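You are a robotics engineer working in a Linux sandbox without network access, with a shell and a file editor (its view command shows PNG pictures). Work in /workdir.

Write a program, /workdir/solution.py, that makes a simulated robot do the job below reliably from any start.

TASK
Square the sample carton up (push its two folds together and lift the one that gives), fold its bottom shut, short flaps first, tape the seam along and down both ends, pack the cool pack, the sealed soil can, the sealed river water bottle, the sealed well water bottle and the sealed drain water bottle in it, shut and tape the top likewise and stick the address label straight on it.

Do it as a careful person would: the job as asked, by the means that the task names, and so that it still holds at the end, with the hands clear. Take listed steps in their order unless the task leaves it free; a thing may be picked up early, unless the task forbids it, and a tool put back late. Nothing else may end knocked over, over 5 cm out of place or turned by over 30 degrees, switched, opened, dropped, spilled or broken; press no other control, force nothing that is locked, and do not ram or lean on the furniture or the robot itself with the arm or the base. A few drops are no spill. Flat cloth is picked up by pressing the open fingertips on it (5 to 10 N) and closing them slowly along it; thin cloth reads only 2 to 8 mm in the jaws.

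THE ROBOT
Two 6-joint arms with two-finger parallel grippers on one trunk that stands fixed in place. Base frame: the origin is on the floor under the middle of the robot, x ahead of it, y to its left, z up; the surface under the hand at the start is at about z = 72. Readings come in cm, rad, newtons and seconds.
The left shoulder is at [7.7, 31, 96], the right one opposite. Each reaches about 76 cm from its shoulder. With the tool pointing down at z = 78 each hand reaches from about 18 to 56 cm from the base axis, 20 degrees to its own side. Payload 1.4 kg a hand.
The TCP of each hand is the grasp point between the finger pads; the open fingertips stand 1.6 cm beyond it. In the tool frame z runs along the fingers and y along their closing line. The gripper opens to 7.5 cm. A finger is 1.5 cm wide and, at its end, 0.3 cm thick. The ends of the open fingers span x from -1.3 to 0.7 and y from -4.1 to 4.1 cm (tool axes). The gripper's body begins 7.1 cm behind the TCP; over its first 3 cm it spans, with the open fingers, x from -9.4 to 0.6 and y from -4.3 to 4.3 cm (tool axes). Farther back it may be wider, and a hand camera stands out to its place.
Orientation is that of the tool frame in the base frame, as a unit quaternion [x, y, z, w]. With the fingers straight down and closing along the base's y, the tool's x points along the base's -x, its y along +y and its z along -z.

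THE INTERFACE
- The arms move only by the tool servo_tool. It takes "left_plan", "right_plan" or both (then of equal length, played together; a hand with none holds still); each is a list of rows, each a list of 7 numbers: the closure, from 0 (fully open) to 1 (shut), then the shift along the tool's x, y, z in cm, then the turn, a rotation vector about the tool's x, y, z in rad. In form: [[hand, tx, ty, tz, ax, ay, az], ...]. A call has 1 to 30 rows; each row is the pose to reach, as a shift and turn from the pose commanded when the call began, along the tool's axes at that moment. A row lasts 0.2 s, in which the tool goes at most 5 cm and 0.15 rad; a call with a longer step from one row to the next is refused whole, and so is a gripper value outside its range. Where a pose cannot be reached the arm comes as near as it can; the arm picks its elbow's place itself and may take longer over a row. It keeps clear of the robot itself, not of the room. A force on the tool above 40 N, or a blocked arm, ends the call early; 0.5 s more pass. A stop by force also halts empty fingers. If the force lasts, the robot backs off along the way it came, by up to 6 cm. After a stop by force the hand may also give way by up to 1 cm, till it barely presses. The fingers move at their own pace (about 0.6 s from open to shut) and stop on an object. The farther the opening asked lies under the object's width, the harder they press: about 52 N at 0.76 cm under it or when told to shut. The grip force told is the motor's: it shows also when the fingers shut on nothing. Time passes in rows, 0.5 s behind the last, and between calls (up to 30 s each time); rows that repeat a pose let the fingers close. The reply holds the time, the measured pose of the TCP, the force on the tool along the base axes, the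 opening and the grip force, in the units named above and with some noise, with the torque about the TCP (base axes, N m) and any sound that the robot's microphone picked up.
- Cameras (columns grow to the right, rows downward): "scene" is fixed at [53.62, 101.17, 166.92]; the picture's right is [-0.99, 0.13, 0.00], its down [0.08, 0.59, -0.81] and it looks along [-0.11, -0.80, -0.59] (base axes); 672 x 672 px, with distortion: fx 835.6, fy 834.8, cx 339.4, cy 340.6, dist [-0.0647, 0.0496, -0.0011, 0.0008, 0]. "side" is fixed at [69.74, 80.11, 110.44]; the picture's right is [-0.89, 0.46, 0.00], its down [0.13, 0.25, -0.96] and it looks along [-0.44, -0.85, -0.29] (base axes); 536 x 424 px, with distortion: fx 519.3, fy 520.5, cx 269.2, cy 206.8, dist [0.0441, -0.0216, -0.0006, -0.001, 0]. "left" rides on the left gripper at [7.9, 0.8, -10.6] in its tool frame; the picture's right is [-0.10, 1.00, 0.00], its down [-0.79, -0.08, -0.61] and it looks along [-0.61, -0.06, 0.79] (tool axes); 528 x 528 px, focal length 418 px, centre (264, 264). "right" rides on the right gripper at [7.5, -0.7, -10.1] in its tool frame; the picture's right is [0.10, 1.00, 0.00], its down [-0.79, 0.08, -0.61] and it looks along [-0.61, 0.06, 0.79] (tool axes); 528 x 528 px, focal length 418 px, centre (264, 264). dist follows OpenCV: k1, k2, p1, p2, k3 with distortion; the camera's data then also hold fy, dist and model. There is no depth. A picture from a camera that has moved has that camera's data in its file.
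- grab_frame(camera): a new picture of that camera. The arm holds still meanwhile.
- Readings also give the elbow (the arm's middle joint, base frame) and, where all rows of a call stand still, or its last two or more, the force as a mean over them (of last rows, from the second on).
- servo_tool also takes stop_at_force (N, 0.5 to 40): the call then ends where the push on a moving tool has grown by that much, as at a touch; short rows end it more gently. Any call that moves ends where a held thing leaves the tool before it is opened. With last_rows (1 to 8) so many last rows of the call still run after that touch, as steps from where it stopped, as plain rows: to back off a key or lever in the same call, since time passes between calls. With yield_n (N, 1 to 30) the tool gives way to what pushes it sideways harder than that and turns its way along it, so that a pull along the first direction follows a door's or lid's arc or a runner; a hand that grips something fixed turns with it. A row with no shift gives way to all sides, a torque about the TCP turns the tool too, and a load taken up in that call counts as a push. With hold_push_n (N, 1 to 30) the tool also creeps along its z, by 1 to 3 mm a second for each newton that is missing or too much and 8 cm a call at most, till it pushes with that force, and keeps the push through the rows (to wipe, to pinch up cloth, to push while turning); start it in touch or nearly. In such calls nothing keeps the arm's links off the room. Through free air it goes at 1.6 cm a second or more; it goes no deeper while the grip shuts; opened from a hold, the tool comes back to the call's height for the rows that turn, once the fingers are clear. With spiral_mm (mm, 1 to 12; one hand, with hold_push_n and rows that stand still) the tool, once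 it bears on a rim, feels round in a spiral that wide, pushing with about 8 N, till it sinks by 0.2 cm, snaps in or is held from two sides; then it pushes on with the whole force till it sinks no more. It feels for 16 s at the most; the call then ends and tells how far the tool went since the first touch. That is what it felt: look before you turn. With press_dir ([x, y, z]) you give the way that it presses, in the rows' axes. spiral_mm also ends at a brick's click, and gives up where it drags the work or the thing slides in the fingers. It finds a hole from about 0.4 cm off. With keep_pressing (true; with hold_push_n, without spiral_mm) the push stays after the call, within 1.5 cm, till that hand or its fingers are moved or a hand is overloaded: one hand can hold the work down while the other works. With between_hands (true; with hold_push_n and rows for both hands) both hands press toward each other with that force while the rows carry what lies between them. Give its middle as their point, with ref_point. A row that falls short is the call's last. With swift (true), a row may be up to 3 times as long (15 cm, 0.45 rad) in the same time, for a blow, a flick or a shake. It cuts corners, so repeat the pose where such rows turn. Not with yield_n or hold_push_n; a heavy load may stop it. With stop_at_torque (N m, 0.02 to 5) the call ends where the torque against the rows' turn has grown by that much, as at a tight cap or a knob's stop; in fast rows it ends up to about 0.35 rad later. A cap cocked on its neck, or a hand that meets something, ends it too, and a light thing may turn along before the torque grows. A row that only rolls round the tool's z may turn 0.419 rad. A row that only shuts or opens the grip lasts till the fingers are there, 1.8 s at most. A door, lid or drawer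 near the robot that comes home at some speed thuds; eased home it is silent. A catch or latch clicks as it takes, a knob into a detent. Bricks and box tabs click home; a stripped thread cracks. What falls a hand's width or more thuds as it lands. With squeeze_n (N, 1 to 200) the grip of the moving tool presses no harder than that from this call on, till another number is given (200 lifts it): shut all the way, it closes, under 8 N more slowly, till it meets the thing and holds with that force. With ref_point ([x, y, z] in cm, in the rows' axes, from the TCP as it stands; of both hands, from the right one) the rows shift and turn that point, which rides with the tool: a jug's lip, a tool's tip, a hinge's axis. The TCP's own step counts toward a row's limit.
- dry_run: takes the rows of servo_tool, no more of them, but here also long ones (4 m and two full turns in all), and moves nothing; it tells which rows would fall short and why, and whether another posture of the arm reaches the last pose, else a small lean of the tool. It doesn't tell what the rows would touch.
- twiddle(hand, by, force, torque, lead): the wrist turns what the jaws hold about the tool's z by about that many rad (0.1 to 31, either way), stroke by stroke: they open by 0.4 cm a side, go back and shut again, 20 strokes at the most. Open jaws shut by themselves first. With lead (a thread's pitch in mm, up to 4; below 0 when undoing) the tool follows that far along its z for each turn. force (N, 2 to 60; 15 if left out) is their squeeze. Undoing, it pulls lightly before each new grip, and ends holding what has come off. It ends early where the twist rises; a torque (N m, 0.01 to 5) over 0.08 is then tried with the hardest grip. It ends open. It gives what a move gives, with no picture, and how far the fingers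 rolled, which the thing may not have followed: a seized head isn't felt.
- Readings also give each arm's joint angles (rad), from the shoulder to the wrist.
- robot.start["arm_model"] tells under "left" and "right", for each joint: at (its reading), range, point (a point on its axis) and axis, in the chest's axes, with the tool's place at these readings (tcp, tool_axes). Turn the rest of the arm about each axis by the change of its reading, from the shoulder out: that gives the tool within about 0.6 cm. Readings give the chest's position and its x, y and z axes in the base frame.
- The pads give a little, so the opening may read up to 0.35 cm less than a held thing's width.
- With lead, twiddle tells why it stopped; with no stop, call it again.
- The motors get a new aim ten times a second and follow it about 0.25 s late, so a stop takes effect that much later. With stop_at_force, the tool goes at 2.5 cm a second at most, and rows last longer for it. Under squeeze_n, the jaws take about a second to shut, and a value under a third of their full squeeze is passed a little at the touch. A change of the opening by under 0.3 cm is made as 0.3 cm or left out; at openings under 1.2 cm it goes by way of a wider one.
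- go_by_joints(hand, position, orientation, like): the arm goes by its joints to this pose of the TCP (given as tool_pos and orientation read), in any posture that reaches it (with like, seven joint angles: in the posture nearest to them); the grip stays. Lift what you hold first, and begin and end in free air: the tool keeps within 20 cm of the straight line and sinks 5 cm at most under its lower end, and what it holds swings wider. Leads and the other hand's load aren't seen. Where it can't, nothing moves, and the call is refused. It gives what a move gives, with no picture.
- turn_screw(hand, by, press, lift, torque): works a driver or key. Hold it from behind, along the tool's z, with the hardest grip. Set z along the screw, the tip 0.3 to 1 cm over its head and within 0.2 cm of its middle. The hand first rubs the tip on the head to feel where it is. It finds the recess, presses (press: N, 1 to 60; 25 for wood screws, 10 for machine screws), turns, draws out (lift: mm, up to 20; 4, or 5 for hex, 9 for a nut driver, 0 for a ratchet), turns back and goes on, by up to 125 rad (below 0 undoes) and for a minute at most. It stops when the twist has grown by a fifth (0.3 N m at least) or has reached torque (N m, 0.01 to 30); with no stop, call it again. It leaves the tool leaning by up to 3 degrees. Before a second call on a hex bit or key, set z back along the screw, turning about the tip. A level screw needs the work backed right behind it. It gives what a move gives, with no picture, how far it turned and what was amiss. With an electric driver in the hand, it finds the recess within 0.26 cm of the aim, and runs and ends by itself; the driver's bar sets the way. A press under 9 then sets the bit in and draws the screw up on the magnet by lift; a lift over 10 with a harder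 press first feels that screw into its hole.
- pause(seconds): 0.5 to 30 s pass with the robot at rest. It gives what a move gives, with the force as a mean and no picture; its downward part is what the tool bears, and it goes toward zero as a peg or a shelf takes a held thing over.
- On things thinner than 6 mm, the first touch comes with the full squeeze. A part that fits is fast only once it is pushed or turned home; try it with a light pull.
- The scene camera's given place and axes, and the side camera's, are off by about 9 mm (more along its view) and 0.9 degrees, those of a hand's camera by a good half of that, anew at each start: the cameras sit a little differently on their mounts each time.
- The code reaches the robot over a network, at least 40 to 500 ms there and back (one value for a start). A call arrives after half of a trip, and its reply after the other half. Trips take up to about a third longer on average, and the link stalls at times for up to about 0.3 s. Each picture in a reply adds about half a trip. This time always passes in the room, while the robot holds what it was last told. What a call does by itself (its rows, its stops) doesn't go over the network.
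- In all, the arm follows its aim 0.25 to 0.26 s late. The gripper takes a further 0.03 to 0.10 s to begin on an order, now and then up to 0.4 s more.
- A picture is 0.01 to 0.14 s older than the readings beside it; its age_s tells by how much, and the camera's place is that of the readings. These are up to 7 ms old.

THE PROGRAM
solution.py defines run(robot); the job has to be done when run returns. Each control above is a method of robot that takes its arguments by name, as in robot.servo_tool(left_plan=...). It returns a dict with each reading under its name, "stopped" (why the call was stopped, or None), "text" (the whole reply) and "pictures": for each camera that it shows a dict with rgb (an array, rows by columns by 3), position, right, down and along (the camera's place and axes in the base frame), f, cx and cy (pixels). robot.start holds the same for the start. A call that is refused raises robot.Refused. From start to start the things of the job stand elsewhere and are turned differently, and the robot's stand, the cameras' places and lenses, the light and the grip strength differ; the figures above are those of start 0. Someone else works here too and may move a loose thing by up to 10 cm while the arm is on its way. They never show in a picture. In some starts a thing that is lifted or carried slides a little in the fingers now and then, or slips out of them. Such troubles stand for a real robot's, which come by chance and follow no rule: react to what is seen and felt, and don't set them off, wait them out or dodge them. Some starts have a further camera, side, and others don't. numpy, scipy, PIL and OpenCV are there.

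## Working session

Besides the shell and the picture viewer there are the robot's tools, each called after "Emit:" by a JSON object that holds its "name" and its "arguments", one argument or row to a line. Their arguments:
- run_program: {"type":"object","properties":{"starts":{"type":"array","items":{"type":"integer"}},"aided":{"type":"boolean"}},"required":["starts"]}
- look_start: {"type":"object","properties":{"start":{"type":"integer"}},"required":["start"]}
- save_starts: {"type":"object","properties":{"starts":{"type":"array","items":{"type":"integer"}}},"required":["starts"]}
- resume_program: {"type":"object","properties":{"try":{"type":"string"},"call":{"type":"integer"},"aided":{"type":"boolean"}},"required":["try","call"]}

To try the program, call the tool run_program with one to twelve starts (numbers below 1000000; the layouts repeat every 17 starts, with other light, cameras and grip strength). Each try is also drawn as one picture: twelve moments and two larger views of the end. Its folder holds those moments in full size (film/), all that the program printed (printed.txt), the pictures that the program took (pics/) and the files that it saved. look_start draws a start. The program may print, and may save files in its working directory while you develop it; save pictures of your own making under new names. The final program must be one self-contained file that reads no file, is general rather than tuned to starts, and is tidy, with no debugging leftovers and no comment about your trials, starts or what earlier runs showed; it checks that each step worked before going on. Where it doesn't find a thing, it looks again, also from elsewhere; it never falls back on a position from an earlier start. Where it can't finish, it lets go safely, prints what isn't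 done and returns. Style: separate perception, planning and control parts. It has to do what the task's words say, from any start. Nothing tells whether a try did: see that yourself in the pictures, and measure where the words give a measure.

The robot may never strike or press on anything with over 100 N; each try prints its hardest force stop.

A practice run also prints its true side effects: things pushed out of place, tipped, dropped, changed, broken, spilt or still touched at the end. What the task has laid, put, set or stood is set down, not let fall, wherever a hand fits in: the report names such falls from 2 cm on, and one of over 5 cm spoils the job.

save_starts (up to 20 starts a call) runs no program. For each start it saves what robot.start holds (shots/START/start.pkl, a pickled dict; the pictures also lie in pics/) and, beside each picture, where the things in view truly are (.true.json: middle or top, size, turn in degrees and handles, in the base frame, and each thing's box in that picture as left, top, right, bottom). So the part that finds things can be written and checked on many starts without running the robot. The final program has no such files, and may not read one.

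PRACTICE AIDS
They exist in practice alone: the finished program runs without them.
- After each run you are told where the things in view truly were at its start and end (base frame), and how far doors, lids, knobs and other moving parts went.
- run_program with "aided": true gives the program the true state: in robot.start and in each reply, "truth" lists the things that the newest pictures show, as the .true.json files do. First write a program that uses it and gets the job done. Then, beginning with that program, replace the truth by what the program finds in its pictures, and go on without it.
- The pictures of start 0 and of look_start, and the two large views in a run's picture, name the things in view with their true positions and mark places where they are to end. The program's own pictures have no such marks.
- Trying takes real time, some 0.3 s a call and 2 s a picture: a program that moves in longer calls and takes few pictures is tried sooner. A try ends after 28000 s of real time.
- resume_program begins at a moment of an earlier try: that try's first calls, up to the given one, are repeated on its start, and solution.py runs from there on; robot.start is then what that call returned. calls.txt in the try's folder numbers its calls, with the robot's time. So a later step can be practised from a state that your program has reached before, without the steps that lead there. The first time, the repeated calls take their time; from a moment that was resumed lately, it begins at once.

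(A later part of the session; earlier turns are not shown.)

```bash
cd /workdir; ls; wc -l src/*.py dev/*.py
```

```text
dev
pics
runs
shots
solution.py
src
start0
tmp
   219 src/a_geometry.py
   128 src/b_robot.py
   249 src/b_things.py
   185 src/c_control.py
   423 src/d_perception.py
   171 src/e_planning.py
   243 src/f_motions.py
   174 src/g_layout.py
   136 src/h_items.py
   191 src/j_worker.py
    80 src/k_items.py
    92 src/l_erect.py
     3 src/m_job.py
   184 dev/arm.py
    36 dev/base.py
    32 dev/col.py
     7 dev/crop.py
   143 dev/ctl.py
    84 dev/devrun.py
    25 dev/dry.py
     5 dev/ed.py
    24 dev/exp.py
    30 dev/fold.py
    22 dev/gun.py
    51 dev/kin.py
    17 dev/mont.py
  2294 dev/sol.py
     3 dev/stub.py
    19 dev/todo.py
  5270 total
```

```bash
cd /workdir; cat src/a_geometry.py src/b_robot.py src/b_things.py
```

```text
"""Erect, tape, pack, close and label the sample carton with two soft arms.

The program has five parts: geometry, models (robot and things), control, perception and planning,
followed by the job itself. Lengths are in cm and forces in N. Joint angles are in rad, all other
angles in degrees.
"""
import itertools
import math

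import cv2
import numpy as np
from scipy.optimize import least_squares
from scipy.sparse.csgraph import dijkstra
from scipy.spatial.transform import Rotation

# =====================================================================================================
# Geometry
# =====================================================================================================

X, Y, Z = np.eye(3)
ZERO = np.zeros(3)
TABLE_Z = 72.0
LEFT, RIGHT = 'left', 'right'
HANDS = (LEFT, RIGHT)
OTHER = {LEFT: RIGHT, RIGHT: LEFT}


class Setback(Exception):
    """A step did not work out."""


def norm(v):
    return np.linalg.norm(v, axis=-1)


def unit(v):
    v = np.asarray(v, float)
    return v / norm(v)[..., None]


def sin(degrees):
    return np.sin(np.radians(degrees))


def cos(degrees):
    return np.cos(np.radians(degrees))


def wrap(degrees, period=360):
    return (degrees + period / 2) % period - period / 2


def heading(degrees):
    """The level unit vector of a compass direction."""
    return np.stack([cos(degrees), sin(degrees), 0 * cos(degrees)], -1)


def bearing(v):
    return np.degrees(np.arctan2(v[..., 1], v[..., 0]))


def spin(axis, radians):
    """Rotation matrices about coordinate axis 0, 1 or 2, for any array of angles."""
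    c, s = np.cos(radians), np.sin(radians)
    i, j = (axis + 1) % 3, (axis + 2) % 3
    out = np.zeros(np.shape(radians) + (3, 3))
    out[..., axis, axis] = 1
    out[..., i, i], out[..., i, j], out[..., j, i], out[..., j, j] = c, -s, s, c
    return out


def turn(axis, degrees):
    return from_rotvec(np.asarray(axis, float) * math.radians(degrees))


def from_rotvec(v):
    return Rotation.from_rotvec(v).as_matrix()


def to_rotvec(rot):
    return Rotation.from_matrix(rot).as_rotvec()


def apply(rot, v):
    return (rot @ np.asarray(v, float)[..., None])[..., 0]


def aim(head, dip, roll=0):
    """Tool orientation: fingers point to `head`, `dip` below level; unrolled, they close level."""
    return spin(2, np.radians(head)) @ spin(1, np.radians(90 + np.asarray(dip))) @ spin(2, np.radians(roll))


def grid(*axes):
    return np.array(list(itertools.product(*axes)), float)


class Place:
    """A position and direction on the table, with level axes u and v."""

    def __init__(self, x=0.0, y=0.0, yaw=0.0):
        self.origin = np.array([x, y, TABLE_Z], float)
        self.yaw = float(yaw)
        self.rot = spin(2, math.radians(yaw))
        self.u, self.v = self.rot[:, 0], self.rot[:, 1]

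    @property
    def numbers(self):
        return np.array([*self.origin[:2], self.yaw])

    def at(self, u, v=0.0, height=0.0):
        return self.origin + u * self.u + v * self.v + height * Z

    def world(self, points):
        return self.origin + np.asarray(points, float) @ self.rot.T

    def local(self, points):
        return (np.asarray(points, float) - self.origin) @ self.rot

    def aim(self, head, dip, roll=0):
        return aim(self.yaw + head, dip, roll)

    def moved(self, u=0.0, v=0.0, yaw=0.0):
        return Place(*self.at(u, v)[:2], self.yaw + yaw)

    def toward(self, other, share):
        step = other.numbers - self.numbers
        return Place(*(self.numbers + share * np.array([step[0], step[1], wrap(step[2])])))

    def distance(self, other):
        return float(norm(self.origin - other.origin))


class Solid:
    """A block, whose upright edges may be rounded by `radius`; an obstacle for the arms."""

    def __init__(self, centre, half, rot=np.eye(3), radius=0.0):
        self.centre, self.half = np.array(centre, float), np.array(half, float)
        self.rot, self.radius = rot, radius

    @classmethod
    def on(cls, place, us, vs, heights, radius=0.0):
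        """The block that spans these ranges in a place's axes."""
        spans = np.array([us, vs, heights], float)
        return cls(place.world(spans.mean(1)), np.ptp(spans, axis=1) / 2, place.rot, radius)

    @classmethod
    def post(cls, x, y, radius, bottom, top):
        return cls([x, y, (bottom + top) / 2], [0, 0, (top - bottom) / 2], radius=radius)

    def distance(self, points):
        d = np.abs((points - self.centre) @ self.rot) - self.half
        a, b, up = d[..., 0], d[..., 1], d[..., 2]
        out = np.hypot(np.maximum(a, 0), np.maximum(b, 0)) + np.minimum(np.maximum(a, b), 0) - self.radius
        return np.hypot(np.maximum(out, 0), np.maximum(up, 0)) + np.minimum(np.maximum(out, up), 0)


def clearance(centres, radii, solids):
    """Least distance of sets of spheres (..., n, 3) from the solids."""
    least = np.full(centres.shape[:-2], 99.0)
    for solid in solids:
        least = np.minimum(least, (solid.distance(centres) - radii).min(-1))
    return least


def separation(centres, radii, other_centres, other_radii):
    """Least distance between two sets of spheres."""
    squares = ((centres ** 2).sum(-1)[..., :, None] + (other_centres ** 2).sum(-1)[..., None, :]
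               - 2 * centres @ np.swapaxes(other_centres, -1, -2))
    return (np.sqrt(np.maximum(squares, 0)) - radii[:, None] - other_radii).min((-1, -2))


TIP = np.array([0.1, 0.0, 1.6])          # the shut fingertips in the tool frame


class Target:
    """A pose of the TCP with the finger gap (None: as it is) and the wrench to exert there."""

    def __init__(self, pos, rot, gap=None, wrench=np.zeros(6)):
        self.pos, self.rot, self.gap, self.wrench = np.array(pos, float), rot, gap, wrench

    @classmethod
    def tip(cls, point, rot, gap=None, offset=TIP):
        """The pose that brings a point of the tool, by default the fingertips, to `point`."""
        return cls(np.asarray(point, float) - rot @ offset, rot, gap)

    def point(self, offset=TIP):
        return self.pos + self.rot @ offset

    def shifted(self, shift):
        return Target(self.pos + shift, self.rot, self.gap, self.wrench)

    def raised(self, height):
        return self.shifted(height * Z)

    def backed(self, distance):
        return self.shifted(-distance * self.rot[:, 2])

    def opened(self, gap):
        return Target(self.pos, self.rot, gap, self.wrench)

    def slack(self):
        return Target(self.pos, self.rot, self.gap)

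    def pushing(self, force, moment=ZERO, at=TIP):
        """The same pose, exerting `force` at a point of the tool and `moment` (N m)."""
        return Target(self.pos, self.rot, self.gap, np.r_[force, np.cross(self.rot @ at / 100, force) + moment])

    def carried(self, source, goal):
        """This pose after what it holds has gone from one place to another."""
        change = goal.rot @ source.rot.T
        wrench = np.r_[change @ self.wrench[:3], change @ self.wrench[3:]]
        return Target(goal.world(source.local(self.pos)), change @ self.rot, self.gap, wrench)

    def toward(self, other, share):
        rot = self.rot @ from_rotvec(share * to_rotvec(self.rot.T @ other.rot))
        return Target(self.pos + share * (other.pos - self.pos), rot, self.gap + share * (other.gap - self.gap),
                      self.wrench + share * (other.wrench - self.wrench))


# =====================================================================================================
# Model of the robot
# =====================================================================================================

JOINT_LOW = np.array([-2.583, -1.536, 0.035, -1.536, 0.035, -2.059])
JOINT_HIGH = np.array([3.019, 2.059, 3.054, 1.536, 3.107, 2.059])
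STIFFNESS = np.array([80, 80, 80, 10, 10, 10.0])                    # N m / rad
STICTION = np.radians([0.3, 0.55, 0.5, 0.35, 0.5, 0.45])            # how far a moving joint trails
FLEX = np.array([1, 1, 1, 3, 3, 3]) / 1000                          # rad / N m, unseen by the motors
PLAY = np.array([2.6, 2.6, 2.6, 2, 4.5, 4.5]) / 1000                # rad to either side, unseen too
UPPER_ARM, FOREARM, WRIST = 26.4, np.array([24.5, 0, 6.0]), 7.4
TCP = np.array([4.4, 0, 16.63])                                     # from the wrist, in tool axes
FULL_GAP = 7.5

# Spheres that cover the hand: x, y, z, radius. A finger's y counts from its pad.
FINGER = np.array([
    [0.1, 0.2, 1.15, 0.5], [-0.1, 0.3, 0.2, 0.75], [-1.4, 0.3, -0.3, 0.6], [-0.3, 0.5, -1.2, 1.0],
    [-2.4, 0.5, -1.4, 0.9], [-0.6, 0.9, -2.9, 1.4], [-3.0, 0.8, -3.0, 1.3], [-5.2, 0.8, -3.4, 1.1],
    [-7.3, 1.0, -4.4, 1.1], [-0.8, 1.4, -5.0, 1.7], [-3.5, 1.4, -5.0, 1.7], [-6.2, 1.4, -5.4, 1.6],
    [-8.4, 1.5, -5.2, 1.3], [-0.9, 2.0, -6.6, 1.7], [-8.0, 2.0, -6.4, 1.6]])
PALM = np.array([[x, y, -7.6, 1.9] for x in (-1, -4.4, -7.8) for y in (-3, 0, 3)] + [
    [-8, 0, -10.3, 2], [-4.4, 0, -11, 3.1], [-4.4, 0, -14, 3.1], [-4.4, 0, -17, 3.3],
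    [1, 0, -12.2, 0.9], [4.5, 0, -12.2, 0.9], [8.2, 0, -12, 1.9]])
HAND = np.vstack([FINGER, FINGER * [1, -1, 1, 1], PALM])
HAND_SIDE = np.r_[np.ones(len(FINGER)), -np.ones(len(FINGER)), np.zeros(len(PALM))]
RADII = np.r_[HAND[:, 3], 3.3, 3.3, 3.5, 4.0, [3.2] * 5, 4.5, [3.3] * 4]
FROM_TIP = np.r_[norm(HAND[:, :3] - TIP), np.full(len(RADII) - len(HAND), 20.0)]

BEAM = Solid([3.8, 0, 82.4], [11.9, 43.3, 2.6])
TRUNK = [BEAM, Solid.post(0, 0, 6.5, 0, 85), Solid.post(-3.5, 0, 2.5, 85, 170)]
SHOULDERS = [Solid.post(6, y, 4.5, 85, 99) for y in (30, -30)]


def hand_spheres(pos, rot, gap):
    local = HAND[:, :3] + np.asarray(gap, float)[..., None, None] / 2 * HAND_SIDE[:, None] * Y
    return pos[..., None, :] + local @ np.swapaxes(rot, -1, -2)


class Arm:
    """Kinematics of one arm. Methods take single postures or arrays of them."""

    def __init__(self, side):
        self.sign = -1 if side == LEFT else 1
        self.base = np.array([6.0, -30.0 * self.sign, 96.0])
        self.offset = np.zeros(6)            # true joint angles less their readings

    def chain(self, q):
        """Points on the six joint axes, the axes, the forearm's axes and the tool's."""
        yaw = spin(2, self.sign * q[..., 0])
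        shoulder = self.base + 2 * yaw[..., 0]
        elbow = shoulder + UPPER_ARM * (yaw @ spin(1, q[..., 1]))[..., 2]
        forearm = yaw @ spin(1, q[..., 1] + q[..., 2] - math.pi / 2)
        knuckle = elbow + forearm @ FOREARM
        link = forearm @ spin(1, q[..., 3])
        wrist = knuckle + WRIST * link[..., 0]
        tool = (link @ spin(2, self.sign * (math.pi / 2 - q[..., 4])) @ spin(0, self.sign * q[..., 5])
                @ spin(1, math.pi / 2))
        points = np.stack([self.base + 0 * wrist, shoulder, elbow, knuckle, wrist, wrist], -2)
        axes = np.stack([self.sign * yaw[..., 2], yaw[..., 1], yaw[..., 1], yaw[..., 1],
                         -self.sign * link[..., 2], self.sign * tool[..., 2]], -2)
        return points, axes, forearm, tool

    def pose(self, q):
        points, _, _, tool = self.chain(q)
        return points[..., 5, :] + tool @ TCP, tool

    def solve(self, pos, rot):
        """Joint angles for a pose, and how far (rad) they keep from the arm's limits."""
        d = pos - rot @ TCP - self.base
        yaw = np.arctan2(d[..., 1], d[..., 0])
        out = heading(np.degrees(yaw))
        x, y, z = (np.broadcast_to(rot[..., i], d.shape) for i in range(3))
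        sideways = np.arcsin(np.clip((z * np.cross(Z, out)).sum(-1), -1, 1))
        dip = np.arctan2(-z[..., 2], (z * out).sum(-1))
        radial = np.hypot(d[..., 0], d[..., 1]) - 2 - WRIST * np.cos(dip)
        rise = d[..., 2] + WRIST * np.sin(dip)
        span, length = np.hypot(radial, rise), norm(FOREARM)
        bend = np.arccos(np.clip((span ** 2 - UPPER_ARM ** 2 - length ** 2) / (2 * UPPER_ARM * length), -1, 1))
        lift = np.arctan2(radial, rise) - np.arctan2(length * np.sin(bend), UPPER_ARM + length * np.cos(bend))
        elbow = bend + math.atan2(FOREARM[2], FOREARM[0])
        up = out * np.sin(dip)[..., None] + Z * np.cos(dip)[..., None]
        roll = np.arctan2((y * up).sum(-1), -(x * up).sum(-1))
        pitch = wrap(dip - lift - elbow + math.pi / 2, 2 * math.pi)
        q = np.stack([self.sign * yaw, lift, elbow, pitch, math.pi / 2 - self.sign * sideways,
                      self.sign * roll], -1)
        return q, np.minimum(self.leeway(q), (UPPER_ARM + length - span) / 10)

    def leeway(self, q):
        reading = q - self.offset
        return np.minimum(reading - JOINT_LOW, JOINT_HIGH - reading).min(-1)

    def torques(self, q, wrench):
        """Joint torques (N m) that exert a wrench at the TCP."""
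        points, axes, _, tool = self.chain(q)
        lever = ((points[..., 5, :] + tool @ TCP)[..., None, :] - points) / 100
        return (axes * (np.cross(lever, wrench[..., None, :3]) + wrench[..., None, 3:])).sum(-1)

    def weight_torques(self, q):
        """Joint torques (N m) that bear the arm's own weight."""
        points, axes, _, tool = self.chain(q)
        shoulder, elbow, knuckle, wrist = (points[..., i, :] for i in range(1, 5))
        links = ((12.0, (shoulder + elbow) / 2, 2), (8.5, (elbow + knuckle) / 2, 3),
                 (4.5, (knuckle + wrist) / 2, 4), (9.0, wrist + 5 * tool[..., 2], 6))
        return sum(weight * (axes * np.cross(centre[..., None, :] - points, Z / 100)).sum(-1)
                   * (np.arange(6) < bearers) for weight, centre, bearers in links)

    def bending(self, q, wrench, drag):
        """True joint angles less their readings, in this posture and under this wrench."""
        torques = self.weight_torques(q) + self.torques(q, wrench)
        return self.offset - FLEX * torques - PLAY * np.tanh(torques / 0.12 + drag * [3, 0, 0, 0, 0, 0])

    def spheres(self, q, gap=0.0):
        """Centres of the spheres that cover the hand and the arm; RADII has their sizes."""
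        points, axes, forearm, tool = self.chain(q)
        shoulder, elbow, knuckle, wrist = (points[..., i, :] for i in range(1, 5))
        up, crook = -self.sign * axes[..., 4, :], elbow + FOREARM[2] * forearm[..., 2]
        links = ([wrist + 3.5 * up, wrist + 6.5 * up, (wrist + knuckle) / 2 + 2 * up]
                 + [knuckle + (crook - knuckle) * t for t in np.arange(6) / 5]
                 + [elbow + (shoulder - elbow) * t for t in np.arange(5) / 5])
        return np.concatenate([hand_spheres(wrist + tool @ TCP, tool, gap), np.stack(links, -2)], -2)


def trunk_clearance(spheres):
    outer = len(HAND) + 6
    return np.minimum(clearance(spheres, RADII, TRUNK),
                      clearance(spheres[..., :outer, :], RADII[:outer], SHOULDERS))


# =====================================================================================================
# Models of the things
# =====================================================================================================

# Classes of pixels. HIDDEN is whatever the robot covers or the picture doesn't hold.
PLAIN, TABLE, CARD, RED, GREEN, BLUE, AZURE, DARK, PALE, HIDDEN = range(10)
SEEN, DULL = frozenset(range(HIDDEN)), frozenset((PLAIN, DARK))
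CORNERS = grid(*[(-1, 1)] * 3)


def cuboid(us, vs, heights):
    return grid(us, vs, heights)


def drum(u, v, radius, heights):
    rim = radius * heading(np.arange(0, 360, 22.5)) + [u, v, 0]
    return np.vstack([rim + height * Z for height in heights])


def patch(us, vs, height, step=2.0):
    return grid(*(np.linspace(*span, 1 + math.ceil(np.ptp(span) / step)) for span in (us, vs)), [height])


def ring(u, v, radii, height):
    return np.vstack([radius * heading(np.arange(0, 360, 45) + 22.5 * i) + [u, v, height]
                      for i, radius in enumerate(radii)])


def border(us, vs, height, step=3.0):
    return np.vstack([patch(us, (v, v), height, step) for v in vs] + [patch((u, u), vs, height, step) for u in us])


class Thing:
    """A rigid thing on the table.

    pattern: groups of (points, the classes seen there), by which it is searched for.
    outlines: (convex pieces, their classes, the classes beside them), by which it is measured.
    blocks: (u range, v range, heights, rounding) that it fills.
    period: the turn that brings it onto itself; 0 if it is round.
    """

    def __init__(self, name, pattern, outlines, blocks, period):
        self.name, self.pattern, self.outlines, self.blocks, self.period = name, pattern, outlines, blocks, period
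        self.radius = max(math.hypot(np.abs(us).max(), np.abs(vs).max()) + extra for us, vs, _, extra in blocks)
        self.place = None

    def solids(self, place=None):
        return [Solid.on(place or self.place, *block) for block in self.blocks]


class Item(Thing):
    """A thing to pack; the fingertips take it `grip_height` over its foot, where it is `width` wide."""

    def __init__(self, name, pattern, outlines, block, period, width, grip_height, weight):
        super().__init__(name, pattern, outlines, [block], period)
        self.width, self.grip_height, self.weight = width, grip_height, weight
        self.height, self.reach = block[2][1], max(0, block[0][1] - width / 2)


def make_bottle(name, colour):
    pattern = [(ring(0, 0, (0.5, 1.0), 7.2), {colour}), (ring(0, 0, (2.9, 3.4), 7.2), SEEN - {colour})]
    outlines = [([drum(0, 0, 1.53, (6.15, 7.6))], {colour}, SEEN - {colour, DARK})]
    return Item(name, pattern, outlines, ((0, 0), (0, 0), (0, 7.6), 1.95), 0, 3.0, 6.1, 0.8)


def make_can():
    pattern = [(ring(0, 0, (0.8, 1.5, 2.1), 3.2), {PALE}), (ring(0, 0, (4.0, 4.6), 3.2), {TABLE})]
    outlines = [([drum(0, 0, 2.7, (0, 3.2))], SEEN - {TABLE}, {TABLE})]
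    return Item('soil can', pattern, outlines, ((0, 0), (0, 0), (0, 3.2), 2.7), 0, 5.4, 1.0, 1.0)


def make_cool_pack():
    pattern = [(patch((-4, 4), (-1.9, 1.9), 2.4, 1.3), {AZURE}),
               (border((-6.2, 6.2), (-3.9, 3.9), 2.0), SEEN - {AZURE})]
    outlines = [([cuboid((-4.7, 4.7), (-2.3, 2.3), (0, 2.4)), cuboid((-4.9, 4.9), (-2.6, 2.6), (0.5, 1.9))],
                 {AZURE}, {TABLE})]
    return Item('cool pack', pattern, outlines, ((-5.8, 5.8), (-2.6, 2.6), (0, 2.4), 0), 180, 5.2, 0.5, 1.3)


class Table:
    """The table top. A wall stands behind it, and other furniture may stand at its sides."""

    def __init__(self, place, half):
        self.place, self.half = place, half

    def inset(self, points):
        """How far points lie within the top's edges."""
        return (self.half - np.abs(self.place.local(points)[..., :2])).min(-1)

    def surroundings(self):
        depth, width = self.half
        return [Solid.on(self.place, (depth + 3, depth + 60), (-200, 200), (-70, 150))] + [
            Solid.on(self.place, (8 - depth, depth + 3), (side * (width + 9), side * (width + 90)), (-70, 14))
            for side in (-1, 1)]


class Leaflet(Thing):
    """The instruction card; it faces along -v and leans back."""

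    WIDTH, FOOT, HEIGHT, LEAN = 21.0, 9.65, 26.5, 30

    def __init__(self):
        def face(us, height):
            v = height * sin(self.LEAN) / cos(self.LEAN) - self.FOOT
            return patch(us, (v, v), height, 4.0)

        across = -self.WIDTH, self.WIDTH
        pattern = [(face((-19, 19), height), {PALE, CARD, PLAIN}) for height in (2.0, 10.0, 20.0)] + [
            (patch((-19, 19), (-11.5, -11.5), 0.0, 4.0), {TABLE}),
            (np.vstack([patch((u, u), (-10, 2), 0.0, 3.0) for u in (-23, 23)]), {TABLE})]
        pieces = [np.vstack([face(across, height)[[0, -1]] for height in (0, self.HEIGHT)]),
                  cuboid(across, (-self.FOOT, self.FOOT), (0.2,))]
        super().__init__('leaflet', pattern, [(pieces, {PALE, PLAIN}, {TABLE})],
                         [(across, (-self.FOOT, self.FOOT), (0, 0.4), 0), (across, (2, 7), (0, 19), 0)], 360)

    def solids(self, place=None):
        place, slope = place or self.place, self.HEIGHT / cos(self.LEAN) / 2
        rot = place.rot @ spin(0, math.radians(-self.LEAN))
        face = Solid(place.at(0, -self.FOOT) + rot @ [0, 0.3, slope], [self.WIDTH, 0.3, slope], rot)
        return super().solids(place) + [face]


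LABEL_HEIGHT, LABEL_LENGTH = 7.5, 11.4


def make_feeder():
    """The feeder, placed by its label: the label's free end points along -v."""
    pattern = [(patch((-3, 3), (-5, 3), LABEL_HEIGHT), {PALE}),
               (patch((-3, 3), (4.7, 4.7), LABEL_HEIGHT), {BLUE, AZURE}),
               (np.vstack([patch((u, u), (0, 7), LABEL_HEIGHT) for u in (-4.9, 4.9)]), DULL),
               (patch((-3, 3), (7.2, 7.2), LABEL_HEIGHT), DULL)]
    outlines = [([cuboid((-3.8, 3.8), (-5.7, 5.7), (LABEL_HEIGHT,))], {PALE, BLUE, AZURE}, DULL | {TABLE})]
    return Thing('address label', pattern, outlines, [((-6, 6), (-3.3, 8.5), (0, 7.5), 0)], 360)


GUN_MID = 2.9                                                       # height of the lying gun's middle plane
ROLLER, ROLL = np.array([14.15, -5.05, 0.0]), np.array([3.3, 0.9, 0.0])
ROLLER_RADIUS = 1.2
GUN_SPHERES = np.array(
    [[u, -1.7, 0, 1.9] for u in (-14, -11, -8, -5)]
    + [[*(ROLL + 3.2 * heading(angle) + side * Z), 2.3] for angle in range(0, 360, 45) for side in (-1, 1)]
    + [[u, v, side, 1.5] for u, v in (ROLLER[:2], (12.8, -3.2), (10.5, -3)) for side in (-1.6, 1.6)])


def make_gun():
    """The tape gun on its side; u runs from the handle to the head."""
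    pattern = [(ring(*ROLL[:2], (1.5, 3.0), 5.3), {RED}), (ring(*ROLL[:2], (4.5, 4.7), 5.3), {CARD}),
               (patch((-14, -4.5), (-1.7, -1.7), 4.2, 1.0), {RED}), (ring(*ROLLER[:2], (0.5,), 5.0), DULL),
               (np.vstack([ring(*ROLLER[:2], (2.6,), 4.0)[[0, 6, 7]], ring(*ROLL[:2], (7.0,), 4.0)[1:4]]), {TABLE})]
    outlines = [([drum(*ROLL[:2], 3.75, (5.3,))], {RED}, {CARD}),
                ([cuboid((-15.2, -3.5), (-2.7, -0.7), (1.5, 4.3))], {RED}, {TABLE}),
                ([drum(*ROLL[:2], 5.35, (0.5, 5.3))], {CARD}, {TABLE}),
                ([drum(*ROLLER[:2], ROLLER_RADIUS, (0.4, 5.4))], DULL, {TABLE})]
    blocks = [((-15.4, -2), (-2.8, -0.6), (0, 4.5), 0), ((3.3, 3.3), (0.9, 0.9), (0, 5.8), 5.35),
              ((8, 15.4), (-6.3, -1.5), (0, 5.6), 0)]
    return Thing('tape gun', pattern, outlines, blocks, 360)


HALF_LENGTH, HALF_WIDTH, BOARD = 11.7, 8.18, 0.36                   # of the walls' middle planes
FLAP, LONG_HINGE, SHORT_HINGE = 8.05, 5.07, 4.7                     # hinges: from the walls' middle
FLAT_ENDS, FLAT_SIDE = (-11.55, 27.6), LONG_HINGE + FLAP


def make_flat_carton():
    """The flat carton, placed by its lower long wall: folds at u = FLAT_ENDS, bottom flaps along -v."""
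    inner = (FLAT_ENDS[0] + 1.5, FLAT_ENDS[1] - 1.5), (1.5 - FLAT_SIDE, FLAT_SIDE - 1.5)
    outer = (FLAT_ENDS[0] - 1.5, FLAT_ENDS[1] + 1.5), (-1.5 - FLAT_SIDE, FLAT_SIDE + 1.5)
    pattern = [(border(*inner, 1.0, 4.0), {CARD}), (border(*outer, 0.5, 4.0), SEEN - {CARD})]
    pieces = [cuboid(FLAT_ENDS, (-LONG_HINGE, LONG_HINGE), (0, 0.7)),
              cuboid((-11.3, 11.3), (-FLAT_SIDE, FLAT_SIDE), (0, 0.36)),
              cuboid((4.7, 27.3), (-FLAT_SIDE, FLAT_SIDE), (0.9, 1.25)),
              cuboid((-11.3, 27.3), (-12.75, 12.75), (0.4, 0.8))]
    blocks = [(FLAT_ENDS, (-FLAT_SIDE, FLAT_SIDE), (0, 1.3), 0)]
    return Thing('carton', pattern, [(pieces, {CARD}, {TABLE, PLAIN, PALE})], blocks, 360)


RIGHT_END, FAR_SIDE, LEFT_END, NEAR_SIDE = SIDES = (0, 90, 180, 270)        # the walls, by the way they face


def panel(middle, along, normal, rise, low, high):
    """A sheet of board that reaches `along` to both sides and from low to high in the direction `rise`."""
    return Solid(middle + (low + high) / 2 * rise, [norm(along), BOARD / 2, (high - low) / 2],
                 np.array([unit(along), normal, rise]).T)


class Box:
    """The opened carton. It lies on a long wall, stands on its lower flaps or stands on its shut bottom."""

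    name = 'carton'

    def __init__(self, place, shear, lying=False, on_flaps=True):
        self.place, self.shear, self.lying, self.on_flaps = place, shear, lying, on_flaps
        self.angles = dict.fromkeys(SIDES, 0.0)                     # of the upper flaps; 90 is shut

    @property
    def middle(self):
        """The height of the walls' middle."""
        return FLAT_SIDE if self.on_flaps else LONG_HINGE + BOARD / 2

    @property
    def top(self):
        """The height of the upper face when it is shut."""
        return self.middle + LONG_HINGE + BOARD / 2

    @property
    def numbers(self):
        return np.array([*self.place.numbers, self.shear, *self.angles.values()])

    def like(self, numbers):
        box = Box(Place(*numbers[:3]), numbers[3], self.lying, self.on_flaps)
        box.angles = dict(zip(SIDES, numbers[4:]))
        return box

    def at(self, place=None, shear=None, angles=None):
        return self.like([*(place or self.place).numbers, shear or self.shear, *(angles or self.angles.values())])

    def upright(self):
        return Box(self.place, self.shear, on_flaps=False)

    def panels(self):
        """The walls, with the lower flaps, and the upper flaps."""
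        a, b, panels = HALF_LENGTH * X, HALF_WIDTH * heading(self.shear), []
        for side, middle, along in zip(SIDES, (a, b, -a, -b), (b, -a, -b, a)):
            hinge, out, angle = LONG_HINGE if side % 180 else SHORT_HINGE, np.cross(unit(along), Z), self.angles[side]
            panels += [panel(middle, along, out, Z, -hinge - (FLAP if self.on_flaps else BOARD / 2), hinge),
                       panel(middle + hinge * Z, along - 0.35 * unit(along), cos(angle) * out + sin(angle) * Z,
                             cos(angle) * Z - sin(angle) * out, 0, FLAP)]
        if not self.on_flaps:
            panels.append(panel(-LONG_HINGE * Z, a, Z, Y, -HALF_WIDTH, HALF_WIDTH))
        rot = self.place.rot @ spin(0, math.pi / 2 * self.lying)
        centre = self.place.origin + (rot @ b + BOARD / 2 * Z if self.lying else self.middle * Z)
        return [Solid(centre + rot @ solid.centre, solid.half, rot @ solid.rot) for solid in panels]

    def pieces(self):
        return [solid.centre + (CORNERS * solid.half) @ solid.rot.T for solid in self.panels()]

    def solids(self):
        corners = self.place.local(np.vstack(self.pieces()))
        return [Solid.on(self.place, *np.c_[corners.min(0), corners.max(0)])]

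    def on_flap(self, side, angle, radius, along=0.0, proud=0.0):
        """A point on an upper flap at this angle, and the way that folds the flap further."""
        out = heading(self.place.yaw + side)
        half, hinge = (HALF_WIDTH, LONG_HINGE) if side % 180 else (HALF_LENGTH, SHORT_HINGE)
        push = -cos(angle) * out - sin(angle) * Z
        return (self.place.at(0, 0, self.middle + hinge) + half * out + along * np.cross(Z, out)
                + radius * (cos(angle) * Z - sin(angle) * out) - proud * push), push
```

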